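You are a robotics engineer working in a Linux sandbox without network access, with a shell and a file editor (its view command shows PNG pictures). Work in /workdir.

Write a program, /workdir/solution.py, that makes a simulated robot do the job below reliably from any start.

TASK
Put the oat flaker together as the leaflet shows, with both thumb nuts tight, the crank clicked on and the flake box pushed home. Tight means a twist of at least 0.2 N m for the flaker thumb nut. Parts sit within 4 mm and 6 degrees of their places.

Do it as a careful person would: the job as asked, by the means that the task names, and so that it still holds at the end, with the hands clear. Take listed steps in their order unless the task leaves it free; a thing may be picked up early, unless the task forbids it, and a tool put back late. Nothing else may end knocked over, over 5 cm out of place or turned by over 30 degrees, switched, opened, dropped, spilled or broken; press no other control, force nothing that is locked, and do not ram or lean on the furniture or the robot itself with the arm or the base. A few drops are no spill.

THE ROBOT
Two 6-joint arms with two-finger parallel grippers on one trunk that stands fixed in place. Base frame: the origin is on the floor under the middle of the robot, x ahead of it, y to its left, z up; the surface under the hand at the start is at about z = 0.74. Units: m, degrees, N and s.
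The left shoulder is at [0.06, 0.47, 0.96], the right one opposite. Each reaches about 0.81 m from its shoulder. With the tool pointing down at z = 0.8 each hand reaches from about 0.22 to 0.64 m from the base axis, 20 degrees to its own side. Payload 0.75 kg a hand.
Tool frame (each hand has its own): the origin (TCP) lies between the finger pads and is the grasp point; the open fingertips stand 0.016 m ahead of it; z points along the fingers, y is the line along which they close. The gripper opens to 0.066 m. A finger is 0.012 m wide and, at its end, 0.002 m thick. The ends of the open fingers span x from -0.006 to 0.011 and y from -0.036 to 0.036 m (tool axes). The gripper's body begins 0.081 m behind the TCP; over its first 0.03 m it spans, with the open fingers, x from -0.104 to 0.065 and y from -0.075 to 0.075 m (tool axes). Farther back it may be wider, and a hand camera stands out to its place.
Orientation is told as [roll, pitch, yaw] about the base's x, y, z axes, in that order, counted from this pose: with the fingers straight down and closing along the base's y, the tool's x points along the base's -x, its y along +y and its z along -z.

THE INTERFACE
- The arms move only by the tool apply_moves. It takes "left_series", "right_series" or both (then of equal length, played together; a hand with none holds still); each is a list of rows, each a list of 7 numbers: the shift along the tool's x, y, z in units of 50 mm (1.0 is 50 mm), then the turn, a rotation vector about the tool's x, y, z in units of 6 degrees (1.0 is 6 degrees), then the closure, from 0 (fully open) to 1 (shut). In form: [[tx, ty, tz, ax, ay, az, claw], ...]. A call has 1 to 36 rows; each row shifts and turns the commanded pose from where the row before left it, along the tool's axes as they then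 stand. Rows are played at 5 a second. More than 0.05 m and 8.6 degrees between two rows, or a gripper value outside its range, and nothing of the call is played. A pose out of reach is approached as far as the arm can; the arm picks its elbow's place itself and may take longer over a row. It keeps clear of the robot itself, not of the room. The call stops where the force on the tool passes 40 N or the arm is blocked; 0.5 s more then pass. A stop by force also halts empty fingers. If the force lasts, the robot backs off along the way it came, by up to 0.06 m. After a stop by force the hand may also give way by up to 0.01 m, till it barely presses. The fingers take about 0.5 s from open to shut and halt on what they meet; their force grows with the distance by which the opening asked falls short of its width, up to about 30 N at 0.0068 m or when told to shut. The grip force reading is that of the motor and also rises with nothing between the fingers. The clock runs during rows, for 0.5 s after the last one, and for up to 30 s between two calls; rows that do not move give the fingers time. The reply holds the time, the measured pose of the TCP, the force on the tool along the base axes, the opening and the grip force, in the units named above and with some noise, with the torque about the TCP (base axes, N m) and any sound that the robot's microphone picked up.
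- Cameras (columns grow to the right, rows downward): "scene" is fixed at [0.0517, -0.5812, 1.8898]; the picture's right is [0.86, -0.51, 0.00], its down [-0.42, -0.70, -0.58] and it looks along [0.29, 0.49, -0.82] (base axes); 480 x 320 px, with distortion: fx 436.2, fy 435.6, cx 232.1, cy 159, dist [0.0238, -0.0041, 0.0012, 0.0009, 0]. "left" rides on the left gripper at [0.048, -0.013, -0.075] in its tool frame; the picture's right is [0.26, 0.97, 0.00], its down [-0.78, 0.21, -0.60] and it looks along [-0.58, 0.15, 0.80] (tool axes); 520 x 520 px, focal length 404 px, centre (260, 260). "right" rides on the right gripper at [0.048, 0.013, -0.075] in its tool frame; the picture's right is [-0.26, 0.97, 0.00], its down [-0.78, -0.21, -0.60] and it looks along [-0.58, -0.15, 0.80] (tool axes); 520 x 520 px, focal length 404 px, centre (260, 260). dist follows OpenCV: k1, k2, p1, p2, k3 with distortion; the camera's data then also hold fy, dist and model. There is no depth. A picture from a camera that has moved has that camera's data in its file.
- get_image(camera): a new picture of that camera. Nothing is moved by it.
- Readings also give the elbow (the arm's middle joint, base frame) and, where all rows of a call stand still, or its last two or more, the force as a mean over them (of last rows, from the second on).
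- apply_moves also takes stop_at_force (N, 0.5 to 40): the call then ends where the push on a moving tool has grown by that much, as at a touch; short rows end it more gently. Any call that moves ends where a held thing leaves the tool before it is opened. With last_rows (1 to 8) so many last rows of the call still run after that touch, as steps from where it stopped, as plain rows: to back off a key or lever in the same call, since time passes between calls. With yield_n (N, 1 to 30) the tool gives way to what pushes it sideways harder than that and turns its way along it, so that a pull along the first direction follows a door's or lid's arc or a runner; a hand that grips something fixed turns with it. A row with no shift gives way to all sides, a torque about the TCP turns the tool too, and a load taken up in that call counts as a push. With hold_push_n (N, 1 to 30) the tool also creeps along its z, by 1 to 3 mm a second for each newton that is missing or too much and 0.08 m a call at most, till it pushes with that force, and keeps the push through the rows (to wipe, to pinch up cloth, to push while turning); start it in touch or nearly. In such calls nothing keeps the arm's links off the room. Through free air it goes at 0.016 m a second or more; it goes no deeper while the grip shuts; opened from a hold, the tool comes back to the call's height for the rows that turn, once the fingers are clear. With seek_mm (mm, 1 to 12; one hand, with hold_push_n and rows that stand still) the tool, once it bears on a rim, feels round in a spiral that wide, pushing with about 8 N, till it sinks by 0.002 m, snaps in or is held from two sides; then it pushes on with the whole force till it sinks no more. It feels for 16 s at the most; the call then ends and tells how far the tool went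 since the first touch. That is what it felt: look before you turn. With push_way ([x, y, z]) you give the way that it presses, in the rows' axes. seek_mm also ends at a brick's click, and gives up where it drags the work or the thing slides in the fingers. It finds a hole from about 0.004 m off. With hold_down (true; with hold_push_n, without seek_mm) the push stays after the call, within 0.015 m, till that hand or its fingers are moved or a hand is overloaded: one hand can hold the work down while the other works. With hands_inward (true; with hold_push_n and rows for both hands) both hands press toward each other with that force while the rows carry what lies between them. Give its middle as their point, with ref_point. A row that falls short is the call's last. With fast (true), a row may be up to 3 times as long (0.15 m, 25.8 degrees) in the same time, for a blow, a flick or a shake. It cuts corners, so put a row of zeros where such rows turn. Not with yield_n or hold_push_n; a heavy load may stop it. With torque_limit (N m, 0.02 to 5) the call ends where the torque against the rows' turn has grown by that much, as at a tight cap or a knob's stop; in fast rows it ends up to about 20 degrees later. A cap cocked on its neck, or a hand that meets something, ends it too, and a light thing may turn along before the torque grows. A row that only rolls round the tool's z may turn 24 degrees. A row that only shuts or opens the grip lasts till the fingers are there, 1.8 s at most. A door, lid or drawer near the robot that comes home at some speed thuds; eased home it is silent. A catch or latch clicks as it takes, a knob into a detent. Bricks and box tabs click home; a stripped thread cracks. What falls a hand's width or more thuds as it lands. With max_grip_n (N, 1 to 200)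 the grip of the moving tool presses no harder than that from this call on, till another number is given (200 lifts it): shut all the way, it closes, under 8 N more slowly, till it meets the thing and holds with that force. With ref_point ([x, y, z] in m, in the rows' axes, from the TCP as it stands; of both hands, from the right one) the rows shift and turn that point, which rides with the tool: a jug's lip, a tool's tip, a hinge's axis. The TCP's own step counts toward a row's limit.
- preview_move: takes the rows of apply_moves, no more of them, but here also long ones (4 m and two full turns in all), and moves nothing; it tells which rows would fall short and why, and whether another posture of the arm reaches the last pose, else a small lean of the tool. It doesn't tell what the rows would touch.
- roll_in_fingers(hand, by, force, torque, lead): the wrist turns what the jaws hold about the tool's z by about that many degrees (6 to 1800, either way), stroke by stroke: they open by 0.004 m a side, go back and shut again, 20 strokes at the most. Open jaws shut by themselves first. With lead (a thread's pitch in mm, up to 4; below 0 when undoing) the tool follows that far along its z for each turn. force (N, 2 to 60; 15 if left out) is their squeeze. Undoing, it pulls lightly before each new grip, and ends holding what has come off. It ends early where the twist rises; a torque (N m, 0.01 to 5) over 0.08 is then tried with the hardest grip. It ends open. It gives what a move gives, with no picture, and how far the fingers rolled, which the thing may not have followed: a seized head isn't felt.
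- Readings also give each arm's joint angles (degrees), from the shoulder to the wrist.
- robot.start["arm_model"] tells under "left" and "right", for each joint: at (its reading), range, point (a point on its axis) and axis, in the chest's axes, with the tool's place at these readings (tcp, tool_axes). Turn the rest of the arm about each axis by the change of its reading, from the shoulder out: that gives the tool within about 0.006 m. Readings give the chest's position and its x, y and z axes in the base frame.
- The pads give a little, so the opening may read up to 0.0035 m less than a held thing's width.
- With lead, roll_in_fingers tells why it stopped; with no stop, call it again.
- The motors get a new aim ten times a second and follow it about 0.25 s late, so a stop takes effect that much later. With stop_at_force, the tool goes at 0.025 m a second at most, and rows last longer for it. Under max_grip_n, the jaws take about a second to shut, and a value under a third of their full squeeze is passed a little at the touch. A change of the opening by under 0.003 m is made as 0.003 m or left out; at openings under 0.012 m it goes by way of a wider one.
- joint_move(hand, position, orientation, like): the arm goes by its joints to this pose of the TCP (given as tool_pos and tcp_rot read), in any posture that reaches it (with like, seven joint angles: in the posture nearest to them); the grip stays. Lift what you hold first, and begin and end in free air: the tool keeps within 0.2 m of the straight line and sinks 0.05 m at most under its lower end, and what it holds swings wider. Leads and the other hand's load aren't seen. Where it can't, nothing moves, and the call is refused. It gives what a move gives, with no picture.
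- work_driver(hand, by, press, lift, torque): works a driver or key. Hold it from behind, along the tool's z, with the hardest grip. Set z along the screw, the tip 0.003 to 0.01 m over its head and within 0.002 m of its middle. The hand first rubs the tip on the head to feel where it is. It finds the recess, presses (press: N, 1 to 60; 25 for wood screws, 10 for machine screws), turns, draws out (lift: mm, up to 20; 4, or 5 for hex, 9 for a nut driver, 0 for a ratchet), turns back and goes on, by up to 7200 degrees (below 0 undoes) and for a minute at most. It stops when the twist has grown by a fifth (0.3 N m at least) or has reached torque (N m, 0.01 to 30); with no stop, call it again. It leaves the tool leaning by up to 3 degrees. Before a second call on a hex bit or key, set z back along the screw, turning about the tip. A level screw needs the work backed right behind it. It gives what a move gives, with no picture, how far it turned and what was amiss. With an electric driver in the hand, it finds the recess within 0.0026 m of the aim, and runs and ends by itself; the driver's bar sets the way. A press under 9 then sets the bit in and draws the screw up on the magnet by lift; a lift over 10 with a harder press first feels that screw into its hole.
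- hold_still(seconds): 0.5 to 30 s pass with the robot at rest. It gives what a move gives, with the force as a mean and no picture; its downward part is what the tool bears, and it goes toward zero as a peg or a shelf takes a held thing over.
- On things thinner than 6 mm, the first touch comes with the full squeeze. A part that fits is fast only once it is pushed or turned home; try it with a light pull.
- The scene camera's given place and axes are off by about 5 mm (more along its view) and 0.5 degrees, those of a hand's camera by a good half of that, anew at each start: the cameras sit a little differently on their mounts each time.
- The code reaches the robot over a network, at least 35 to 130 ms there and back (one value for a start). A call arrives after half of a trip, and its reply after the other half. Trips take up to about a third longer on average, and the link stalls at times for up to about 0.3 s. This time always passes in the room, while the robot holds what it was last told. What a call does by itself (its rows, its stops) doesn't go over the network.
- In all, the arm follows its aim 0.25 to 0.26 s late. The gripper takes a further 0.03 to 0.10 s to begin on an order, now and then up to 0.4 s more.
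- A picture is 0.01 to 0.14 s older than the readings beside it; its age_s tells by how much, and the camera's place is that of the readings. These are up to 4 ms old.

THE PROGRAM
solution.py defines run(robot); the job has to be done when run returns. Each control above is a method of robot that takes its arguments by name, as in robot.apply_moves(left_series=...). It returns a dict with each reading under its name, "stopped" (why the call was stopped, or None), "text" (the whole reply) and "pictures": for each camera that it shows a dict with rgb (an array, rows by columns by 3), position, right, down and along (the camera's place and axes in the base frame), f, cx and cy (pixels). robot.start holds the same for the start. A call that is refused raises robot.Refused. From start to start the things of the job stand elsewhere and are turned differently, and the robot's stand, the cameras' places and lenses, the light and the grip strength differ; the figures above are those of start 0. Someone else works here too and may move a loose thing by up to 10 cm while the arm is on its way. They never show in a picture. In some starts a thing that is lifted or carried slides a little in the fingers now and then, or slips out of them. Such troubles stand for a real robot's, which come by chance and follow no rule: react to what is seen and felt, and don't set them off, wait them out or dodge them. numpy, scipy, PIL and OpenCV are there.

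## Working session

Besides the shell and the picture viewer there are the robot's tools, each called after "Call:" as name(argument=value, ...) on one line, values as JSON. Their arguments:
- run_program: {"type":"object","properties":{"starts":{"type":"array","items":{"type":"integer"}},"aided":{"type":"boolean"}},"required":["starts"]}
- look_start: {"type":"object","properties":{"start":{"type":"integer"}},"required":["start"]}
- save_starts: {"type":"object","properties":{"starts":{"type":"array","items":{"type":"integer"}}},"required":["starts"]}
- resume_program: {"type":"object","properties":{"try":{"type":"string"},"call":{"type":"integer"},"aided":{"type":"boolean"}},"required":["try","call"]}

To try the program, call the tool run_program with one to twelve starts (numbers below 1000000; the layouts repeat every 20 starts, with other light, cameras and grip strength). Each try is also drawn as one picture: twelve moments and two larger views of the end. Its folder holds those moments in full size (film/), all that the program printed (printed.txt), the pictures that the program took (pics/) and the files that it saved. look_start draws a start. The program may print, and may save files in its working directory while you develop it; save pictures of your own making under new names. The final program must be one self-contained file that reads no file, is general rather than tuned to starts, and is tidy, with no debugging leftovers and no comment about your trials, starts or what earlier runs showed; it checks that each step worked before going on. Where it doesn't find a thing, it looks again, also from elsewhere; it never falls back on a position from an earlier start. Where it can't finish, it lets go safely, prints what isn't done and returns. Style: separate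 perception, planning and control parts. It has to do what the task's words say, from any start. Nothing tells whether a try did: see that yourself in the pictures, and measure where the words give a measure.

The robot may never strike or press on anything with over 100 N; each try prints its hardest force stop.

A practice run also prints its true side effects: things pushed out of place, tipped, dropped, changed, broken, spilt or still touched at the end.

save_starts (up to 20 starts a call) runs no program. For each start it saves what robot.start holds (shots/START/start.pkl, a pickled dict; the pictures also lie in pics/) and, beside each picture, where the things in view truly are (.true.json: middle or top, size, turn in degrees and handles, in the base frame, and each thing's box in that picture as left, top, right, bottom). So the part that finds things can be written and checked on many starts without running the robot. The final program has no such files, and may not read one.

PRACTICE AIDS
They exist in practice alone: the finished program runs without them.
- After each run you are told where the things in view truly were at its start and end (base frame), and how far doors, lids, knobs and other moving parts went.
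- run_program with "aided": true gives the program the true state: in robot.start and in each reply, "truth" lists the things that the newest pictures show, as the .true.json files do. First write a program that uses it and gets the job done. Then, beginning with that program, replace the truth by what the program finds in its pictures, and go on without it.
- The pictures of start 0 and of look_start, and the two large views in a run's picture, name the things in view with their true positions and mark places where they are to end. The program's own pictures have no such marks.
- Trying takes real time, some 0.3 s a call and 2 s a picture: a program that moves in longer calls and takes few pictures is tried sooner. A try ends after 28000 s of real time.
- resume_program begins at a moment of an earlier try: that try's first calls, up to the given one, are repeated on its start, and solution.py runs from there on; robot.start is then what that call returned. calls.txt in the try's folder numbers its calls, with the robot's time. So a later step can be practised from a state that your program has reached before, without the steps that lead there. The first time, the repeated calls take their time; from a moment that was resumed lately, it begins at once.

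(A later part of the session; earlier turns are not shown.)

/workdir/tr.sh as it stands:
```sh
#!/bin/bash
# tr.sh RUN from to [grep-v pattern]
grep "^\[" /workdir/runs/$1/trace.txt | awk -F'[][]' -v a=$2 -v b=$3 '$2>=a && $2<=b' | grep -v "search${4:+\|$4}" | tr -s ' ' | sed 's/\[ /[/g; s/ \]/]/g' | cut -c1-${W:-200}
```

Call:
run_program(starts=[72,73,74,75,76,77,78,79,92,93,96,98])

```text
start 72: the program ran to its end; ended at 1471 s after 843 calls; force stops 0; side effects: none; picture: runs/041_start72/film.png
truly, at the start (base frame, m): short-axle roller middle [0.566, -0.195, 0.759], turned -142.0 degrees; long-axle roller middle [0.5, -0.204, 0.759], turned 153.0 degrees; bearing block middle [0.364, 0.261, 0.758], turned -83.0 degrees; bearing block middle [0.355, 0.326, 0.758], turned -83.0 degrees; flaker cover middle [0.455, 0.295, 0.755], turned -83.0 degrees; hopper middle [0.561, 0.296, 0.78], turned 7.0 degrees; flake box middle [0.456, 0.394, 0.77], turned -83.0 degrees; flaker thumb nut middle [0.394, -0.27, 0.757], turned -95.0 degrees; flaker thumb nut middle [0.34, -0.266, 0.757], turned -95.0 degrees; crank middle [0.393, -0.197, 0.755], turned 175.0 degrees; flaker fittings tray middle [0.454, -0.215, 0.745], turned -95.0 degrees; oat flaker frame middle [0.525, 0.08, 0.817], turned -90.0 degrees; flaker parts tray middle [0.455, 0.333, 0.745], turned -83.0 degrees
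truly, at the end (base frame, m): short-axle roller middle [0.451, 0.039, 0.832], turned 1.0 degrees; long-axle roller middle [0.42, 0.025, 0.832], turned 1.0 degrees; bearing block middle [0.435, 0.077, 0.851], turned -89.0 degrees; bearing block middle [0.437, 0.002, 0.851], turned 91.0 degrees; flaker cover middle [0.435, 0.039, 0.876], turned 91.0 degrees; hopper middle [0.436, 0.04, 0.909], turned 91.0 degrees; flake box middle [0.419, 0.039, 0.78], turned -89.0 degrees; flaker thumb nut middle [0.475, 0.003, 0.886], turned 40.0 degrees; flaker thumb nut middle [0.396, 0.076, 0.886], turned -141.0 degrees; crank middle [0.422, -0.055, 0.805], turned 5.0 degrees; flaker parts tray middle [0.455, 0.333, 0.745], turned -83.0 degrees; brown gift box lid flap middle [0.465, -0.539, 0.741], turned to 0.0 degrees (shut 90.0, open 0.0); brown gift box left lid wing middle [0.365, -0.632, 0.741], turned to 0.0 degrees (shut 90.0, open 0.0); flaker fittings tray middle [0.454, -0.215, 0.745], turned -95.0 degrees; brown gift box lid middle [0.465, -0.635, 0.741], turned to 0.0 degrees (shut 90.0, open 0.0); brown gift box right lid wing middle [0.566, -0.632, 0.741], turned to 0.0 degrees (shut 90.0, open 0.0)
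truly, parts that move: brown gift box lid flap turns from 90 (shut) to 0 (open) degrees: 0 at the start, 0 to 0 on the way, 0 at the end; brown gift box left lid wing turns from 90 (shut) to 0 (open) degrees: 0 at the start, 0 to 0 on the way, 0 at the end; brown gift box lid turns from 90 (shut) to 0 (open) degrees: 0 at the start, 0 to 0 on the way, 0 at the end; brown gift box right lid wing turns from 90 (shut) to 0 (open) degrees: 0 at the start, 0 to 0 on the way, 0 at the end; brown gift box left back ear turns from 90 (shut) to 0 (open) degrees: 0 at the start, 0 to 0 on the way, 0 at the end
[746] Mishap: the left arm was held up on its way.
[836] The oat flaker is put together.
real 1838s cpu 100s pics 168

start 73: the program ran to its end; ended at 1483 s after 848 calls; force stops 0; side effects: none; picture: runs/041_start73/film.png
truly, at the start (base frame, m): short-axle roller middle [0.589, -0.293, 0.759], turned -128.0 degrees; long-axle roller middle [0.527, -0.318, 0.759], turned 166.0 degrees; bearing block middle [0.368, 0.235, 0.758], turned -87.0 degrees; bearing block middle [0.365, 0.3, 0.758], turned -87.0 degrees; flaker cover middle [0.462, 0.261, 0.755], turned -87.0 degrees; hopper middle [0.568, 0.254, 0.78], turned 3.0 degrees; flake box middle [0.471, 0.36, 0.77], turned -87.0 degrees; flaker thumb nut middle [0.44, -0.408, 0.757], turned -81.0 degrees; flaker thumb nut middle [0.385, -0.417, 0.757], turned -81.0 degrees; crank middle [0.421, -0.337, 0.755], turned -171.0 degrees; oat flaker frame middle [0.525, -0.02, 0.817], turned -90.0 degrees; flaker parts tray middle [0.465, 0.3, 0.745], turned -87.0 degrees; flaker fittings tray middle [0.485, -0.34, 0.745], turned -81.0 degrees
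truly, at the end (base frame, m): short-axle roller middle [0.445, 0.031, 0.832], turned -2.0 degrees; long-axle roller middle [0.414, 0.02, 0.832], turned -2.0 degrees; bearing block middle [0.429, -0.005, 0.851], turned -92.0 degrees; bearing block middle [0.432, 0.07, 0.851], turned -92.0 degrees; flaker cover middle [0.43, 0.032, 0.876], turned 88.0 degrees; hopper middle [0.429, 0.032, 0.909], turned 88.0 degrees; flake box middle [0.413, 0.034, 0.78], turned -92.0 degrees; flaker thumb nut middle [0.468, -0.006, 0.886], turned -19.0 degrees; flaker thumb nut middle [0.392, 0.071, 0.886], turned 12.0 degrees; crank middle [0.41, -0.06, 0.805], turned 178.0 degrees; flaker fittings tray middle [0.484, -0.34, 0.745], turned -81.0 degrees; flaker parts tray middle [0.465, 0.3, 0.745], turned -87.0 degrees; brown gift box lid flap middle [0.465, -0.639, 0.741], turned to 0.0 degrees (shut 90.0, open 0.0); brown gift box left lid wing middle [0.365, -0.732, 0.741], turned to 0.0 degrees (shut 90.0, open 0.0)
truly, parts that move: brown gift box lid flap turns from 90 (shut) to 0 (open) degrees: 0 at the start, 0 to 0 on the way, 0 at the end; brown gift box lid turns from 90 (shut) to 0 (open) degrees: 0 at the start, 0 to 0 on the way, 0 at the end; brown gift box left lid wing turns from 90 (shut) to 0 (open) degrees: 0 at the start, 0 to 0 on the way, 0 at the end; brown gift box right lid wing turns from 90 (shut) to 0 (open) degrees: 0 at the start, 0 to 0 on the way, 0 at the end
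[471] Mishap: the thumb nut has turned in the fingers.
[842] The oat flaker is put together.
real 1842s cpu 100s pics 175

start 74: the program ran to its end; ended at 1359 s after 776 calls; force stops 0; side effects: none; picture: runs/041_start74/film.png
truly, at the start (base frame, m): short-axle roller middle [0.577, -0.242, 0.759], turned -143.0 degrees; long-axle roller middle [0.511, -0.25, 0.759], turned 151.0 degrees; bearing block middle [0.393, 0.155, 0.758], turned -88.0 degrees; bearing block middle [0.392, 0.22, 0.758], turned -88.0 degrees; flaker cover middle [0.488, 0.179, 0.755], turned -88.0 degrees; hopper middle [0.593, 0.17, 0.78], turned 2.0 degrees; flake box middle [0.498, 0.278, 0.77], turned -88.0 degrees; flaker thumb nut middle [0.404, -0.315, 0.757], turned -96.0 degrees; flaker thumb nut middle [0.349, -0.309, 0.757], turned -96.0 degrees; crank middle [0.404, -0.241, 0.755], turned 174.0 degrees; flaker fittings tray middle [0.464, -0.26, 0.745], turned -96.0 degrees; oat flaker frame middle [0.525, -0.02, 0.817], turned -90.0 degrees; flaker parts tray middle [0.492, 0.218, 0.745], turned -88.0 degrees
truly, at the end (base frame, m): short-axle roller middle [0.453, 0.016, 0.832], turned 4.0 degrees; long-axle roller middle [0.423, 0.0, 0.832], turned 4.0 degrees; bearing block middle [0.435, 0.052, 0.851], turned -86.0 degrees; bearing block middle [0.44, -0.022, 0.851], turned -86.0 degrees; flaker cover middle [0.437, 0.015, 0.876], turned -86.0 degrees; hopper middle [0.437, 0.014, 0.909], turned 94.0 degrees; flake box middle [0.421, 0.013, 0.78], turned -86.0 degrees; flaker thumb nut middle [0.479, -0.019, 0.886], turned 53.0 degrees; flaker thumb nut middle [0.396, 0.048, 0.886], turned -144.0 degrees; crank middle [0.429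, -0.08, 0.805], turned 15.0 degrees; flaker fittings tray middle [0.464, -0.261, 0.745], turned -96.0 degrees; brown gift box lid flap middle [0.465, -0.639, 0.741], turned to 0.0 degrees (shut 90.0, open 0.0); flaker parts tray middle [0.492, 0.218, 0.745], turned -88.0 degrees; brown gift box left lid wing middle [0.365, -0.732, 0.741], turned to 0.0 degrees (shut 90.0, open 0.0)
truly, parts that move: brown gift box lid flap turns from 90 (shut) to 0 (open) degrees: 0 at the start, 0 to 0 on the way, 0 at the end; brown gift box lid turns from 90 (shut) to 0 (open) degrees: 0 at the start, 0 to 0 on the way, 0 at the end; brown gift box left lid wing turns from 90 (shut) to 0 (open) degrees: 0 at the start, 0 to 0 on the way, 0 at the end; brown gift box right lid wing turns from 90 (shut) to 0 (open) degrees: 0 at the start, 0 to 0 on the way, 0 at the end
[770] The oat flaker is put together.
real 1721s cpu 94s pics 163

start 75: the program ran to its end; ended at 2333 s after 1231 calls; force stops 0; side effects: none; picture: runs/041_start75/film.png
truly, at the start (base frame, m): short-axle roller middle [0.551, -0.14, 0.759], turned -147.0 degrees; long-axle roller middle [0.484, -0.144, 0.759], turned 147.0 degrees; bearing block middle [0.339, 0.341, 0.758], turned -90.0 degrees; bearing block middle [0.338, 0.406, 0.758], turned -90.0 degrees; flaker cover middle [0.433, 0.363, 0.755], turned -90.0 degrees; hopper middle [0.538, 0.352, 0.78], turned 0.0 degrees; flake box middle [0.446, 0.461, 0.77], turned -90.0 degrees; flaker thumb nut middle [0.373, -0.2, 0.757], turned -100.0 degrees; flaker thumb nut middle [0.319, -0.191, 0.757], turned -100.0 degrees; crank middle [0.378, -0.127, 0.755], turned 170.0 degrees; flaker parts tray middle [0.438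, 0.401, 0.745], turned -90.0 degrees; oat flaker frame middle [0.475, 0.13, 0.817], turned -90.0 degrees; flaker fittings tray middle [0.437, -0.151, 0.745], turned -100.0 degrees
truly, at the end (base frame, m): short-axle roller middle [0.448, -0.016, 0.832], turned 83.0 degrees; long-axle roller middle [0.456, -0.049, 0.832], turned 84.0 degrees; bearing block middle [0.407, -0.027, 0.851], turned 173.0 degrees; flaker cover middle [0.445, -0.033, 0.876], turned -7.0 degrees; hopper middle [0.446, -0.033, 0.909], turned 173.0 degrees; flake box middle [0.446, 0.461, 0.77], turned -90.0 degrees; flaker thumb nut middle [0.486, 0.002, 0.886], turned 70.0 degrees; flaker thumb nut middle [0.403, -0.067, 0.886], turned -66.0 degrees; crank middle [0.583, -0.004, 0.751], turned -84.0 degrees; brown gift box lid flap middle [0.415, -0.489, 0.741], turned to 0.0 degrees (shut 90.0, open 0.0); flaker parts tray middle [0.438, 0.401, 0.745], turned -90.0 degrees; brown gift box left lid wing middle [0.315, -0.582, 0.741], turned to 0.0 degrees (shut 90.0, open 0.0); brown gift box lid middle [0.415, -0.585, 0.741], turned to 0.0 degrees (shut 90.0, open 0.0); flaker fittings tray middle [0.439, -0.216, 0.745], turned -94.0 degrees; brown gift box right lid wing middle [0.515, -0.582, 0.741], turned to 0.0 degrees (shut 90.0, open 0.0); brown gift box left back ear middle [0.305, -0.686, 0.741], turned to 0.0 degrees (shut 90.0, open 0.0)
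truly, parts that move: brown gift box lid flap turns from 90 (shut) to 0 (open) degrees: 0 at the start, 0 to 0 on the way, 0 at the end; brown gift box lid turns from 90 (shut) to 0 (open) degrees: 0 at the start, 0 to 0 on the way, 0 at the end; brown gift box left lid wing turns from 90 (shut) to 0 (open) degrees: 0 at the start, 0 to 0 on the way, 0 at the end; brown gift box right lid wing turns from 90 (shut) to 0 (open) degrees: 0 at the start, 0 to 0 on the way, 0 at the end; brown gift box left back ear turns from 90 (shut) to 0 (open) degrees: 0 at the start, 0 to 0 on the way, 0 at the end; brown gift box back wall turns from 90 (shut) to 0 (open) degrees: -0 at the start, -0 to -0 on the way, -0 at the end
[549] Mishap: the thumb nut is not seen on its stud.
[576] Mishap: the left camera cannot be brought to look at [ 0.41 -0.17  0.74].
[811] Mishap: the crank does not click on.
[934] Mishap: the crank is no longer where it was.
[990] Mishap: no way to hold the crank was found.
[1040] Mishap: no way to hold the crank was found.
[1075] Mishap: no way to hold the crank was found.
[1125] Mishap: no way to hold the crank was found.
[1175] Mishap: no way to hold the crank was found.
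[1227] Mishap: no way to hold the crank was found.
[1227] Gave up, as no way to hold the crank was found. Not fitted: crank, flake box.
real 2572s cpu 264s pics 307

start 76: the program ran to its end; ended at 1433 s after 799 calls; force stops 0; side effects: none; picture: runs/041_start76/film.png
truly, at the start (base frame, m): short-axle roller middle [0.546, -0.345, 0.759], turned -157.0 degrees; long-axle roller middle [0.48, -0.338, 0.759], turned 138.0 degrees; bearing block middle [0.339, 0.121, 0.758], turned -85.0 degrees; bearing block middle [0.333, 0.186, 0.758], turned -85.0 degrees; flaker cover middle [0.432, 0.152, 0.755], turned -85.0 degrees; hopper middle [0.537, 0.15, 0.78], turned 5.0 degrees; flake box middle [0.435, 0.251, 0.77], turned -85.0 degrees; flaker thumb nut middle [0.361, -0.376, 0.757], turned -109.0 degrees; flaker thumb nut middle [0.309, -0.358, 0.757], turned -109.0 degrees; crank middle [0.378, -0.304, 0.755], turned 161.0 degrees; flaker parts tray middle [0.433, 0.19, 0.745], turned -85.0 degrees; oat flaker frame middle [0.475, -0.07, 0.817], turned -90.0 degrees; flaker fittings tray middle [0.432, -0.337, 0.745], turned -109.0 degrees
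truly, at the end (base frame, m): short-axle roller middle [0.448, -0.014, 0.832], turned 3.0 degrees; long-axle roller middle [0.418, -0.031, 0.832], turned 3.0 degrees; bearing block middle [0.43, 0.021, 0.851], turned 93.0 degrees; bearing block middle [0.434, -0.053, 0.851], turned -87.0 degrees; flaker cover middle [0.432, -0.016, 0.876], turned -87.0 degrees; hopper middle [0.432, -0.015, 0.909], turned -87.0 degrees; flake box middle [0.416, -0.016, 0.78], turned -87.0 degrees; flaker thumb nut middle [0.391, 0.018, 0.886], turned 163.0 degrees; flaker thumb nut middle [0.474, -0.051, 0.886], turned -47.0 degrees; crank middle [0.423, -0.111, 0.805], turned 4.0 degrees; flaker fittings tray middle [0.433, -0.337, 0.745], turned -109.0 degrees; flaker parts tray middle [0.433, 0.19, 0.745], turned -85.0 degrees; brown gift box lid flap middle [0.415, -0.689, 0.741], turned to 0.0 degrees (shut 90.0, open 0.0)
truly, parts that move: brown gift box lid flap turns from 90 (shut) to 0 (open) degrees: 0 at the start, 0 to 0 on the way, 0 at the end; brown gift box left lid wing turns from 90 (shut) to 0 (open) degrees: 0 at the start, 0 to 0 on the way, 0 at the end; brown gift box right lid wing turns from 90 (shut) to 0 (open) degrees: 0 at the start, 0 to 0 on the way, 0 at the end; brown gift box lid turns from 90 (shut) to 0 (open) degrees: 0 at the start, 0 to 0 on the way, 0 at the end
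[793] The oat flaker is put together.
real 1759s cpu 105s pics 171

start 77: the program ran to its end; ended at 2608 s after 1405 calls; force stops 0; side effects: flaker crank on the floor; picture: runs/041_start77/film.png
truly, at the start (base frame, m): short-axle roller middle [0.633, -0.238, 0.759], turned -141.0 degrees; long-axle roller middle [0.567, -0.249, 0.759], turned 154.0 degrees; bearing block middle [0.455, 0.394, 0.758], turned -100.0 degrees; bearing block middle [0.466, 0.458, 0.758], turned -100.0 degrees; flaker cover middle [0.552, 0.399, 0.755], turned -100.0 degrees; hopper middle [0.653, 0.369, 0.78], turned -10.0 degrees; flake box middle [0.582, 0.493, 0.77], turned -100.0 degrees; flaker thumb nut middle [0.463, -0.318, 0.757], turned -93.0 degrees; flaker thumb nut middle [0.408, -0.315, 0.757], turned -93.0 degrees; crank middle [0.46, -0.245, 0.755], turned 177.0 degrees; flaker parts tray middle [0.564, 0.436, 0.745], turned -100.0 degrees; oat flaker frame middle [0.575, 0.08, 0.817], turned -90.0 degrees; flaker fittings tray middle [0.521, -0.261, 0.745], turned -93.0 degrees
truly, at the end (base frame, m): flaker cover middle [0.423, 0.024, 0.876], turned -85.0 degrees; flake box middle [0.582, 0.493, 0.77], turned -100.0 degrees; crank middle [0.401, -0.067, 0.038], turned -5.0 degrees; brown gift box lid flap middle [0.515, -0.539, 0.741], turned to 0.0 degrees (shut 90.0, open 0.0); brown gift box left lid wing middle [0.415, -0.632, 0.741], turned to 0.0 degrees (shut 90.0, open 0.0); flaker parts tray middle [0.564, 0.436, 0.745], turned -100.0 degrees; flaker fittings tray middle [0.523, -0.261, 0.745], turned -93.0 degrees; brown gift box lid middle [0.515, -0.635, 0.741], turned to 0.0 degrees (shut 90.0, open 0.0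); brown gift box left back ear middle [0.405, -0.736, 0.741], turned to 0.0 degrees (shut 90.0, open 0.0)
truly, parts that move: brown gift box lid flap turns from 90 (shut) to 0 (open) degrees: 0 at the start, 0 to 0 on the way, 0 at the end; brown gift box left lid wing turns from 90 (shut) to 0 (open) degrees: 0 at the start, 0 to 0 on the way, 0 at the end; brown gift box lid turns from 90 (shut) to 0 (open) degrees: 0 at the start, 0 to 0 on the way, 0 at the end; brown gift box left back ear turns from 90 (shut) to 0 (open) degrees: 0 at the start, 0 to 0 on the way, 0 at the end; brown gift box right lid wing turns from 90 (shut) to 0 (open) degrees: 0 at the start, 0 to 0 on the way, 0 at the end; brown gift box back wall turns from 90 (shut) to 0 (open) degrees: -0 at the start, -0 to -0 on the way, -0 at the end
[784] Mishap: the crank does not click on.
[876] Mishap: the crank was not found.
[962] Mishap: the crank was not found.
[1056] Mishap: the crank was not found.
[1142] Mishap: the crank was not found.
[1233] Mishap: the crank was not found.
[1318] Mishap: the crank was not found.
[1402] Mishap: the crank was not found.
[1402] Gave up, as the crank was not found. Not fitted: crank, flake box.
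real 2685s cpu 353s pics 405

start 78: the program ran to its end; ended at 1497 s after 836 calls; force stops 0; side effects: none; picture: runs/041_start78/film.png
truly, at the start (base frame, m): short-axle roller middle [0.571, -0.301, 0.759], turned -142.0 degrees; long-axle roller middle [0.505, -0.311, 0.759], turned 153.0 degrees; bearing block middle [0.411, 0.258, 0.758], turned -82.0 degrees; bearing block middle [0.402, 0.323, 0.758], turned -82.0 degrees; flaker cover middle [0.502, 0.293, 0.755], turned -82.0 degrees; hopper middle [0.608, 0.296, 0.78], turned 8.0 degrees; flake box middle [0.501, 0.392, 0.77], turned -82.0 degrees; flaker thumb nut middle [0.399, -0.377, 0.757], turned -95.0 degrees; flaker thumb nut middle [0.344, -0.373, 0.757], turned -95.0 degrees; crank middle [0.397, -0.304, 0.755], turned 175.0 degrees; flaker parts tray middle [0.502, 0.331, 0.745], turned -82.0 degrees; oat flaker frame middle [0.525, -0.02, 0.817], turned -90.0 degrees; flaker fittings tray middle [0.458, -0.322, 0.745], turned -95.0 degrees
truly, at the end (base frame, m): short-axle roller middle [0.452, 0.039, 0.832], turned 2.0 degrees; long-axle roller middle [0.421, 0.024, 0.832], turned 2.0 degrees; bearing block middle [0.435, 0.075, 0.851], turned -88.0 degrees; bearing block middle [0.438, 0.002, 0.851], turned 92.0 degrees; flaker cover middle [0.435, 0.038, 0.876], turned 92.0 degrees; hopper middle [0.436, 0.038, 0.909], turned 91.0 degrees; flake box middle [0.419, 0.037, 0.78], turned -88.0 degrees; flaker thumb nut middle [0.477, 0.002, 0.886], turned 143.0 degrees; flaker thumb nut middle [0.396, 0.073, 0.886], turned -123.0 degrees; crank middle [0.424, -0.056, 0.805], turned -178.0 degrees; flaker fittings tray middle [0.46, -0.322,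 0.745], turned -95.0 degrees; flaker parts tray middle [0.502, 0.331, 0.745], turned -82.0 degrees; brown gift box lid flap middle [0.465, -0.639, 0.741], turned to 0.0 degrees (shut 90.0, open 0.0); brown gift box left lid wing middle [0.365, -0.732, 0.741], turned to 0.0 degrees (shut 90.0, open 0.0)
truly, parts that move: brown gift box lid flap turns from 90 (shut) to 0 (open) degrees: 0 at the start, 0 to 0 on the way, 0 at the end; brown gift box left lid wing turns from 90 (shut) to 0 (open) degrees: 0 at the start, 0 to 0 on the way, 0 at the end; brown gift box lid turns from 90 (shut) to 0 (open) degrees: 0 at the start, 0 to 0 on the way, 0 at the end; brown gift box right lid wing turns from 90 (shut) to 0 (open) degrees: 0 at the start, 0 to 0 on the way, 0 at the end
[830] The oat flaker is put together.
real 1884s cpu 98s pics 166

start 79: the program ran to its end; ended at 1541 s after 861 calls; force stops 0; side effects: none; picture: runs/041_start79/film.png
truly, at the start (base frame, m): short-axle roller middle [0.557, -0.299, 0.759], turned -138.0 degrees; long-axle roller middle [0.491, -0.314, 0.759], turned 157.0 degrees; bearing block middle [0.347, 0.225, 0.758], turned -94.0 degrees; bearing block middle [0.352, 0.29, 0.758], turned -94.0 degrees; flaker cover middle [0.443, 0.24, 0.755], turned -94.0 degrees; hopper middle [0.547, 0.22, 0.78], turned -4.0 degrees; flake box middle [0.464, 0.337, 0.77], turned -94.0 degrees; flaker thumb nut middle [0.391, -0.388, 0.757], turned -91.0 degrees; flaker thumb nut middle [0.336, -0.387, 0.757], turned -91.0 degrees; crank middle [0.384, -0.315, 0.755], turned 179.0 degrees; flaker parts tray middle [0.451, 0.278, 0.745], turned -94.0 degrees; oat flaker frame middle [0.525, -0.02,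 0.817], turned -90.0 degrees; flaker fittings tray middle [0.446, -0.328, 0.745], turned -91.0 degrees
truly, at the end (base frame, m): short-axle roller middle [0.454, 0.03, 0.832], turned 0.0 degrees; long-axle roller middle [0.423, 0.017, 0.832], turned 0.0 degrees; bearing block middle [0.438, 0.068, 0.851], turned 90.0 degrees; bearing block middle [0.439, -0.006, 0.851], turned 90.0 degrees; flaker cover middle [0.438, 0.03, 0.876], turned -90.0 degrees; hopper middle [0.439, 0.029, 0.909], turned 90.0 degrees; flake box middle [0.422, 0.03, 0.78], turned -90.0 degrees; flaker thumb nut middle [0.478, -0.006, 0.886], turned -135.0 degrees; flaker thumb nut middle [0.4, 0.068, 0.886], turned 141.0 degrees; crank middle [0.423, -0.063, 0.805], turned 1.0 degrees; flaker fittings tray middle [0.444, -0.329, 0.745], turned -91.0 degrees; flaker parts tray middle [0.451, 0.278, 0.745], turned -94.0 degrees; brown gift box lid flap middle [0.465, -0.639, 0.741], turned to 0.0 degrees (shut 90.0, open 0.0); brown gift box left lid wing middle [0.365, -0.732, 0.741], turned to 0.0 degrees (shut 90.0, open 0.0)
truly, parts that move: brown gift box lid flap turns from 90 (shut) to 0 (open) degrees: 0 at the start, 0 to 0 on the way, 0 at the end; brown gift box lid turns from 90 (shut) to 0 (open) degrees: 0 at the start, 0 to 0 on the way, 0 at the end; brown gift box left lid wing turns from 90 (shut) to 0 (open) degrees: 0 at the start, 0 to 0 on the way, 0 at the end; brown gift box right lid wing turns from 90 (shut) to 0 (open) degrees: 0 at the start, 0 to 0 on the way, 0 at the end
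[717] Mishap: the flake box is no longer where it was.
[742] Mishap: a part slipped out of the left hand.
[855] The oat flaker is put together.
real 1843s cpu 116s pics 181

start 92: the program ran to its end; ended at 1692 s after 960 calls; force stops 0; side effects: none; picture: runs/041_start92/film.png
truly, at the start (base frame, m): short-axle roller middle [0.566, -0.195, 0.759], turned -142.0 degrees; long-axle roller middle [0.5, -0.204, 0.759], turned 153.0 degrees; bearing block middle [0.364, 0.261, 0.758], turned -83.0 degrees; bearing block middle [0.355, 0.326, 0.758], turned -83.0 degrees; flaker cover middle [0.455, 0.295, 0.755], turned -83.0 degrees; hopper middle [0.561, 0.296, 0.78], turned 7.0 degrees; flake box middle [0.456, 0.394, 0.77], turned -83.0 degrees; flaker thumb nut middle [0.394, -0.27, 0.757], turned -95.0 degrees; flaker thumb nut middle [0.34, -0.266, 0.757], turned -95.0 degrees; crank middle [0.393, -0.197, 0.755], turned 175.0 degrees; flaker parts tray middle [0.455, 0.333, 0.745], turned -83.0 degrees; oat flaker frame middle [0.525, 0.08, 0.817], turned -90.0 degrees; flaker fittings tray middle [0.454, -0.215, 0.745], turned -95.0 degrees
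truly, at the end (base frame, m): short-axle roller middle [0.456, 0.043, 0.832], turned -2.0 degrees; long-axle roller middle [0.424, 0.032, 0.832], turned -2.0 degrees; bearing block middle [0.442, 0.082, 0.851], turned 88.0 degrees; bearing block middle [0.439, 0.008, 0.851], turned 88.0 degrees; flaker cover middle [0.439, 0.045, 0.876], turned 88.0 degrees; hopper middle [0.44, 0.045, 0.909], turned 88.0 degrees; flake box middle [0.423, 0.045, 0.78], turned -92.0 degrees; flaker thumb nut middle [0.478, 0.007, 0.886], turned 38.0 degrees; flaker thumb nut middle [0.402, 0.083, 0.886], turned -116.0 degrees; crank middle [0.422, -0.048, 0.805], turned 0.0 degrees; flaker parts tray middle [0.455, 0.333, 0.745], turned -83.0 degrees; brown gift box lid flap middle [0.465, -0.539, 0.741], turned to 0.0 degrees (shut 90.0, open 0.0); brown gift box left lid wing middle [0.365, -0.632, 0.741], turned to 0.0 degrees (shut 90.0, open 0.0); flaker fittings tray middle [0.455, -0.215, 0.745], turned -95.0 degrees; brown gift box lid middle [0.465, -0.635, 0.741], turned to 0.0 degrees (shut 90.0, open 0.0); brown gift box right lid wing middle [0.566, -0.632, 0.741], turned to 0.0 degrees (shut 90.0, open 0.0)
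truly, parts that move: brown gift box lid flap turns from 90 (shut) to 0 (open) degrees: 0 at the start, 0 to 0 on the way, 0 at the end; brown gift box left lid wing turns from 90 (shut) to 0 (open) degrees: 0 at the start, 0 to 0 on the way, 0 at the end; brown gift box lid turns from 90 (shut) to 0 (open) degrees: 0 at the start, 0 to 0 on the way, 0 at the end; brown gift box right lid wing turns from 90 (shut) to 0 (open) degrees: 0 at the start, 0 to 0 on the way, 0 at the end
[746] Mishap: the left arm was held up on its way.
[782] Mishap: the left arm was held up on its way.
[819] Mishap: the left arm was held up on its way.
[823] Mishap: the left arm was held up on its way.
[953] The oat flaker is put together.
real 1990s cpu 111s pics 188

start 93: the program ran to its end; ended at 1482 s after 804 calls; force stops 0; side effects: none; picture: runs/041_start93/film.png
truly, at the start (base frame, m): short-axle roller middle [0.589, -0.293, 0.759], turned -128.0 degrees; long-axle roller middle [0.527, -0.318, 0.759], turned 166.0 degrees; bearing block middle [0.368, 0.235, 0.758], turned -87.0 degrees; bearing block middle [0.365, 0.3, 0.758], turned -87.0 degrees; flaker cover middle [0.462, 0.261, 0.755], turned -87.0 degrees; hopper middle [0.568, 0.254, 0.78], turned 3.0 degrees; flake box middle [0.471, 0.36, 0.77], turned -87.0 degrees; flaker thumb nut middle [0.44, -0.408, 0.757], turned -81.0 degrees; flaker thumb nut middle [0.385, -0.417, 0.757], turned -81.0 degrees; crank middle [0.421, -0.337, 0.755], turned -171.0 degrees; oat flaker frame middle [0.525, -0.02, 0.817], turned -90.0 degrees; flaker parts tray middle [0.465, 0.3, 0.745], turned -87.0 degrees; flaker fittings tray middle [0.485, -0.34, 0.745], turned -81.0 degrees
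truly, at the end (base frame, m): short-axle roller middle [0.451, 0.033, 0.832], turned 1.0 degrees; long-axle roller middle [0.42, 0.018, 0.832], turned 1.0 degrees; bearing block middle [0.434, 0.07, 0.851], turned 91.0 degrees; bearing block middle [0.435, -0.005, 0.851], turned 90.0 degrees; flaker cover middle [0.435, 0.032, 0.876], turned 90.0 degrees; hopper middle [0.435, 0.032, 0.909], turned 90.0 degrees; flake box middle [0.418, 0.032, 0.78], turned -89.0 degrees; flaker thumb nut middle [0.475, -0.005, 0.886], turned 24.0 degrees; flaker thumb nut middle [0.396, 0.068, 0.886], turned -10.0 degrees; crank middle [0.421, -0.062, 0.805], turned 180.0 degrees; flaker fittings tray middle [0.485, -0.34, 0.745], turned -81.0 degrees; flaker parts tray middle [0.465, 0.3, 0.745], turned -87.0 degrees; brown gift box lid flap middle [0.465, -0.639, 0.741], turned to 0.0 degrees (shut 90.0, open 0.0); brown gift box left lid wing middle [0.365, -0.732, 0.741], turned to 0.0 degrees (shut 90.0, open 0.0)
truly, parts that move: brown gift box lid flap turns from 90 (shut) to 0 (open) degrees: 0 at the start, 0 to 0 on the way, 0 at the end; brown gift box left lid wing turns from 90 (shut) to 0 (open) degrees: 0 at the start, 0 to 0 on the way, 0 at the end; brown gift box lid turns from 90 (shut) to 0 (open) degrees: 0 at the start, 0 to 0 on the way, 0 at the end; brown gift box right lid wing turns from 90 (shut) to 0 (open) degrees: 0 at the start, 0 to 0 on the way, 0 at the end; brown gift box back wall turns from 90 (shut) to 0 (open) degrees: -0 at the start, -0 to -0 on the way, -0 at the end
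[638] Mishap: the crank is no longer where it was.
[798] The oat flaker is put together.
real 1837s cpu 97s pics 168

start 96: the program ran to its end; ended at 1475 s after 815 calls; force stops 0; side effects: none; picture: runs/041_start96/film.png
truly, at the start (base frame, m): short-axle roller middle [0.546, -0.345, 0.759], turned -157.0 degrees; long-axle roller middle [0.48, -0.338, 0.759], turned 138.0 degrees; bearing block middle [0.339, 0.121, 0.758], turned -85.0 degrees; bearing block middle [0.333, 0.186, 0.758], turned -85.0 degrees; flaker cover middle [0.432, 0.152, 0.755], turned -85.0 degrees; hopper middle [0.537, 0.15, 0.78], turned 5.0 degrees; flake box middle [0.435, 0.251, 0.77], turned -85.0 degrees; flaker thumb nut middle [0.361, -0.376, 0.757], turned -109.0 degrees; flaker thumb nut middle [0.309, -0.358, 0.757], turned -109.0 degrees; crank middle [0.378, -0.304, 0.755], turned 161.0 degrees; flaker parts tray middle [0.433, 0.19, 0.745], turned -85.0 degrees; oat flaker frame middle [0.475, -0.07, 0.817], turned -90.0 degrees; flaker fittings tray middle [0.432, -0.337, 0.745], turned -109.0 degrees
truly, at the end (base frame, m): short-axle roller middle [0.445, -0.018, 0.832], turned -1.0 degrees; long-axle roller middle [0.414, -0.031, 0.832], turned -1.0 degrees; bearing block middle [0.431, 0.021, 0.851], turned 89.0 degrees; bearing block middle [0.43, -0.054, 0.851], turned -91.0 degrees; flaker cover middle [0.429, -0.016, 0.876], turned -91.0 degrees; hopper middle [0.429, -0.017, 0.909], turned 89.0 degrees; flake box middle [0.413, -0.016, 0.78], turned -91.0 degrees; flaker thumb nut middle [0.469, -0.055, 0.886], turned 173.0 degrees; flaker thumb nut middle [0.392, 0.02, 0.886], turned -170.0 degrees; crank middle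 [0.413, -0.111, 0.805], turned 5.0 degrees; flaker fittings tray middle [0.432, -0.337, 0.745], turned -109.0 degrees; flaker parts tray middle [0.433, 0.19, 0.745], turned -85.0 degrees; brown gift box lid flap middle [0.415, -0.689, 0.741], turned to 0.0 degrees (shut 90.0, open 0.0)
truly, parts that move: brown gift box lid flap turns from 90 (shut) to 0 (open) degrees: 0 at the start, 0 to 0 on the way, 0 at the end; brown gift box left lid wing turns from 90 (shut) to 0 (open) degrees: 0 at the start, 0 to 0 on the way, 0 at the end
[809] The oat flaker is put together.
real 1780s cpu 108s pics 167

start 98: the program ran to its end; ended at 1419 s after 803 calls; force stops 0; side effects: none; picture: runs/041_start98/film.png
truly, at the start (base frame, m): short-axle roller middle [0.571, -0.301, 0.759], turned -142.0 degrees; long-axle roller middle [0.505, -0.311, 0.759], turned 153.0 degrees; bearing block middle [0.411, 0.258, 0.758], turned -82.0 degrees; bearing block middle [0.402, 0.323, 0.758], turned -82.0 degrees; flaker cover middle [0.502, 0.293, 0.755], turned -82.0 degrees; hopper middle [0.608, 0.296, 0.78], turned 8.0 degrees; flake box middle [0.501, 0.392, 0.77], turned -82.0 degrees; flaker thumb nut middle [0.399, -0.377, 0.757], turned -95.0 degrees; flaker thumb nut middle [0.344, -0.373, 0.757], turned -95.0 degrees; crank middle [0.397, -0.304, 0.755], turned 175.0 degrees; oat flaker frame middle [0.525, -0.02, 0.817], turned -90.0 degrees; flaker fittings tray middle [0.458, -0.322, 0.745], turned -95.0 degrees; flaker parts tray middle [0.502, 0.331, 0.745], turned -82.0 degrees
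truly, at the end (base frame, m): short-axle roller middle [0.447, 0.035, 0.832], turned 1.0 degrees; long-axle roller middle [0.416, 0.024, 0.832], turned 1.0 degrees; bearing block middle [0.431, 0.075, 0.851], turned -89.0 degrees; bearing block middle [0.432, -0.001, 0.851], turned 91.0 degrees; flaker cover middle [0.431, 0.037, 0.876], turned -89.0 degrees; hopper middle [0.431, 0.037, 0.909], turned 90.0 degrees; flake box middle [0.414, 0.037, 0.78], turned -90.0 degrees; flaker thumb nut middle [0.471, 0.001, 0.886], turned 160.0 degrees; flaker thumb nut middle [0.392, 0.073, 0.886], turned -113.0 degrees; crank middle [0.417, -0.056, 0.805], turned 7.0 degrees; flaker fittings tray middle [0.46, -0.322, 0.745], turned -95.0 degrees; flaker parts tray middle [0.502, 0.331, 0.745], turned -82.0 degrees; brown gift box lid flap middle [0.465, -0.639, 0.741], turned to 0.0 degrees (shut 90.0, open 0.0); brown gift box left lid wing middle [0.365, -0.732, 0.741], turned to 0.0 degrees (shut 90.0, open 0.0)
truly, parts that move: brown gift box lid flap turns from 90 (shut) to 0 (open) degrees: 0 at the start, 0 to 0 on the way, 0 at the end; brown gift box left lid wing turns from 90 (shut) to 0 (open) degrees: 0 at the start, 0 to 0 on the way, 0 at the end; brown gift box lid turns from 90 (shut) to 0 (open) degrees: 0 at the start, 0 to 0 on the way, 0 at the end; brown gift box right lid wing turns from 90 (shut) to 0 (open) degrees: 0 at the start, 0 to 0 on the way, 0 at the end
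[796] The oat flaker is put together.
real 1783s cpu 94s pics 163
```

```bash
cd /workdir; W=150 ./tr.sh 041_start75 470 560 "cam |advance|gauged|held" | head -50; W=170 ./tr.sh 041_start77 715 785 "cam " | head -70
```

```text
[478] pic117 track flaker q0.53 s168 at [432.1 62.3 739.3] 1.6 [-0.4 0.5 -0.9 0.2 0.1 0.]
[478] pic117 track thumb nut q0.56 s79 at [471.7 25.5 876.4] 1.6 [-0.6 -0.3 -1.2 -0. 0. 0.]
[478] nut 4 4.3 [-4.1 6.4 0.6]
[501] pic118 track flaker q0.54 s164 at [432.1 62.6 739.2] 1.5 [-0.2 0.7 -1. 0.3 0.1 -0.]
[501] pic118 track thumb nut q0.59 s79 at [471.4 25.7 875.1] 1.6 [-0.9 -0.3 -1.2 -0.2 0.2 0.]
[501] nut 8 3.1 [-2.6 5.1 -0.6]
[525] pic119 track flaker q0.54 s169 at [431.5 61.9 739.3] 1.8 [-0.7 -0.2 -1. 0.2 0.3 0.2]
[525] pic119 track thumb nut q0.57 s77 at [471.8 25.3 873.4] 1.8 [-0.7 -0.4 -1.7 -0.2 0.4 0.]
[525] nut 12 1.5 [-3.2 4.8 -1.]
[549] pic120 track flaker q0.03 s13 at [435.6 61.9 737.3] 1.2 [3.5 0.3 -2.9 -0.4 -0.1 -0.5]
[549] Mishap: the thumb nut is not seen on its stud.
[558] pic121 track flaker q0.08 s58 at [431.1 43.9 744.7] -2.1 [-1. -17.7 4.5 -0.1 1.4 -3.9]
[715] pic143 track crank q0.42 s78 at [404.2 -73.8 871.8] 4.0 [0.6 0. -0.1 0.1 -0.5 0.]
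[715] held [-2.6 0.02 0.08 0.81 0.62 0.22] gap 0.005
[715] pic143 track flaker q0.43 s111 at [429.2 23.6 739.6] 4.5 [-2.8 0.2 -0.5 -0.1 0. 0.1]
[716] pic144 track flaker q0.62 s498 at [433.2 24.6 739.8] 4.7 [1.2 1.1 -0.2 -0.1 -0.4 0.4]
[716] pic144 track crank q0.66 s62 at [406.9 -72. 872.2] 4.2 [1.8 0.6 0.7 0.3 -0.4 -0.2]
[716] gauged [-17.1 -39.2 40.5 0.2 -0.6 -0.5] [0.2 0.3 0.4]
[718] pic145 track crank q0.39 s71 at [427.7 -51.3 843.2] 3.6 [-0.2 -0.1 -0.1 -0.1 0.5 -0.3]
[718] held [-2.41 -0.09 0.07 1.04 1.12 0.51] gap 0.005
[718] pic145 track flaker q0.47 s122 at [429.6 23.3 739.6] 4.6 [0.8 -0.1 0.2 0. -0.2 -0.]
[719] pic146 track flaker q0.62 s494 at [433.2 24.7 739.9] 4.7 [4.4 1.3 0.5 0.1 -0.6 0.2]
[719] pic146 track crank q0.59 s39 at [431.4 -49.7 843.1] 3.7 [0.2 0.5 -0.5 0.1 -0.1 -0.1]
[719] gauged [8.2 -18.2 11.7 1.9 -0.6 -0.7] [-1.5 -2.5 0.1]
[720] lined up [0.2 -25.9 -0.3 0.1 0.2 -0.1] [-0.1 -1. 0.8]
[721] advance [8. -12.2 11.2 0.9 -1. -0.7] [-0.8 -3.2 -0.4]
[722] advance [8.4 1.4 12.6 1.2 -1.1 -0.7] [-1.7 -4.5 1.3]
[723] pic147 track crank q0.38 s70 at [426.5 -31.9 844.3] 3.5 [-0.2 -0.1 0.4 0.2 -0.4 -0.2]
[723] held [-2.43 -0.18 -0.38 1.02 0.67 0.72] gap 0.005
[723] pic147 track flaker q0.42 s91 at [429.3 23.2 739.4] 4.6 [0.5 0.2 -0.4 -0.2 0.1 0.]
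[724] pic148 track flaker q0.60 s463 at [433.2 25. 740.] 4.8 [4.4 2. 0.2 0.1 -0.7 0.3]
[724] pic148 track crank q0.52 s31 at [430.1 -30.2 844.4] 3.7 [0.1 -0.1 0.1 0.1 -0.1 0.]
[724] gauged [8.3 0.8 12.7 1.4 -1.6 -0.9] [-1.7 -4.5 1.3]
[724] touch [0. -0.94 -0.34]
[728] pic149 track flaker q0.57 s360 at [433.1 25.2 741.7] 4.9 [1.1 1.7 1.7 -0.1 -0.4 0.5]
[732] press 4 [-1.4 4.9 -1.] [-3.2 -10.7 -4.5] [3.79 6.68 5.73]
[734] press 6 [-1.1 5.8 -0.2] [-2.1 -12.1 -5.1] [4.67 7.01 6.41]
[736] press 8 [-0.6 7.8 -0.6] [-3.2 -16. -5.9] [5.09 7.2 6.8]
[738] press 10 [-1.4 10.4 -0.2] [-1.4 -16.8 -6.3] [5.66 7.32 7.29]
[740] press 12 [-1.4 13.4 -0.7] [-3.2 -22.4 -5.6] [6.29 7.61 7.77]
[742] press 14 [-0.7 13.6 -1.9] [-3.8 -24.6 -6.1] [6.88 8.03 8.16]
[744] press 16 [-3.1 19.7 0.3] [-3.6 -27.6 -5.1] [7.63 8.21 8.74]
[746] press 18 [-3.2 22.1 -0.2] [-2.6 -29.1 -5.6] [8.13 8.32 9.13]
[748] press 20 [-3.6 22.8 0.3] [-4.8 -31.4 -6.9] [9.51 8.57 9.53]
[758] >> apply_moves heard: thud, thud
[759] touch [0. 0.94 -0.34]
[763] pic150 track flaker q0.65 s432 at [433.6 21.8 738.4] 5.2 [1.6 -1.7 -1.7 -0.6 -0.2 0.8]
[765] touch [0. -0.94 -0.34]
[769] pic151 track flaker q0.58 s356 at [433.5 25.1 741.7] 5.7 [1.5 1.7 1.6 -0. -0.2 1.3]
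[773] press 4 [-1.1 5.6 -1.4] [-0.2 0.3 -2.2] [-2.41 16.42 14.45]
[784] Mishap: the crank does not click on.
```

```bash
cd /workdir; cd dev; cat calls.py; python calls.py 041_start77 right 714 723; python calls.py 041_start75 left 519 549
```

```text
from lib import *
L=load(sys.argv[1]); s=sys.argv[2]; base=int(open(f'/workdir/runs/{sys.argv[1]}/trace.txt').readline().split(']')[0][1:]); base=base-1 if 'resume' in open(f'/workdir/runs/{sys.argv[1]}/trace.txt').read(400) else 0
for i,(n,kw,r) in enumerate(L['calls']):
    if int(sys.argv[3])<=i+1+base<=int(sys.argv[4]) and s+'_tool_pos' in r: print(i+1+base,n[:5],len(kw.get(s+'_series',[])),r['t'],np.round(np.array(r[s+'_tool_pos'])*1000,1),r[s+'_ft_force'],r[s+'_moment'],r[s+'_finger_gap'],r[s+'_gripper_force'])
714 apply 8 1243.7 [367.4 -84.7 880.1] [0.2, 0.3, 0.4] [-0.05, 0.03, -0.05] 0.005 33.5
717 apply 11 1247.6 [390.2 -62.  850.3] [-1.5, -2.5, 0.1] [-0.03, 0.02, -0.05] 0.005 32.4
720 apply 2 1249.8 [383.5 -70.5 839.1] [-0.1, -1.0, 0.8] [0.05, 0.04, 0.04] 0.005 32.6
721 apply 7 1251.8 [389.7 -56.1 850. ] [-0.8, -3.2, -0.4] [0.06, 0.01, 0.0] 0.005 33.0
722 apply 11 1254.6 [388.8 -42.6 851.3] [-1.7, -4.5, 1.3] [0.08, -0.04, 0.01] 0.005 33.2
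519 apply 19 995.3 [469.6  12.7 913.7] [-2.8, 6.1, -0.9] [-0.08, 0.0, -0.06] 0.0371 0.0
520 apply 2 996.4 [468.7  13.5 911.1] [-3.4, 6.1, -0.4] [-0.09, 0.0, -0.04] 0.0371 0.1
521 apply 1 997.4 [468.8  13.2 910.8] [0.6, -1.7, 7.0] [0.1, 0.17, 0.08] 0.0253 33.4
522 apply 23 1002.7 [475.6  20.  908.7] [-5.5, 4.8, 0.5] [-0.17, -0.22, 0.03] 0.0253 33.4
523 apply 1 1003.8 [475.9  19.8 907.7] [1.6, -2.1, 0.9] [0.06, 0.04, -0.05] 0.0372 0.1
524 apply 19 1008.2 [468.6  12.7 913.1] [-3.2, 4.8, -1.0] [-0.1, 0.05, -0.04] 0.0372 0.0
526 apply 2 1010.0 [469.5  12.9 909.2] [-1.6, 1.5, 0.5] [-0.03, 0.04, -0.03] 0.0372 0.0
527 apply 1 1011.0 [469.6  13.7 909.3] [-3.9, 4.4, 1.9] [-0.17, -0.04, -0.07] 0.0258 32.9
528 apply 23 1016.5 [474.8  19.6 906.8] [-3.6, 1.1, -2.0] [-0.09, -0.26, 0.1] 0.0258 33.5
529 apply 1 1017.6 [475.2  20.4 908.5] [-4.6, 3.6, -0.5] [-0.05, -0.07, 0.02] 0.0367 0.1
530 apply 19 1022.0 [447.4  -3.  901.1] [-5.6, 2.2, -2.8] [-0.18, 0.63, -0.82] 0.0369 0.2
531 apply 2 1023.1 [447.3  -2.9 901.3] [-9.7, 5.3, -8.9] [-0.05, 0.4, -0.97] 0.0371 0.3
532 apply 2 1024.2 [447.5  -3.4 901.1] [-3.5, -6.1, 4.2] [-0.23, 0.76, -0.83] 0.0364 0.1
533 apply 1 1025.3 [448.6  -5.3 900.9] [-0.6, -9.4, -0.1] [-0.2, 0.08, -0.33] 0.0219 33.2
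534 apply 23 1030.6 [468.6  13.2 898.9] [-5.6, -0.8, -3.1] [-0.06, -0.12, 0.12] 0.0213 33.2
535 apply 1 1031.6 [478.7  22.1 901.8] [-2.3, 2.0, -0.8] [0.01, -0.08, 0.02] 0.0372 0.0
536 apply 19 1036.1 [455.7   3.9 904.1] [-8.3, 5.8, -4.3] [0.03, 0.11, -0.13] 0.0367 0.1
537 apply 2 1037.2 [456.4   0.1 914.5] [-8.8, 4.0, -1.7] [-0.13, 0.11, -0.15] 0.0371 0.1
538 apply 2 1038.2 [456.4   0.8 910.4] [-0.8, -4.8, 0.4] [0.05, 0.11, -0.05] 0.0372 0.9
539 apply 1 1039.3 [475.2  18.2 912. ] [-2.3, 4.7, -1.1] [-0.06, 0.0, 0.0] 0.0 24.5
540 apply 23 1044.6 [479.5  22.  910.3] [0.9, -0.7, 0.8] [0.06, 0.01, -0.01] 0.0 23.8
541 apply 1 1045.7 [479.1  21.6 908.1] [2.6, -2.1, 1.1] [0.1, 0.02, -0.02] 0.0371 0.1
542 apply 19 1050.1 [455.7  -0.1 912.6] [-6.9, 4.5, 0.6] [-0.07, 0.08, -0.13] 0.0371 0.1
543 apply 2 1051.2 [455.1   2.6 906. ] [-4.7, -0.7, 0.3] [-0.04, 0.14, -0.07] 0.0371 0.1
544 apply 2 1052.2 [455.8   0.7 911.1] [-9.1, 5.0, -0.3] [-0.07, 0.04, -0.12] 0.0369 0.1
545 apply 1 1053.3 [478.6  18.2 911.2] [1.5, -1.3, 1.3] [0.05, 0.06, 0.04] 0.0 26.1
546 apply 23 1058.5 [481.5  23.8 908.7] [-4.6, 4.3, 0.1] [-0.01, -0.08, 0.04] 0.0 26.1
547 apply 1 1059.6 [481.5  23.6 908.5] [-5.3, 3.9, -0.5] [-0.04, -0.06, 0.03] 0.0371 0.0
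548 apply 20 1064.3 [456.    0.8 910.6] [-6.5, 3.3, -0.9] [-0.07, 0.08, -0.1] 0.0372 0.5
```

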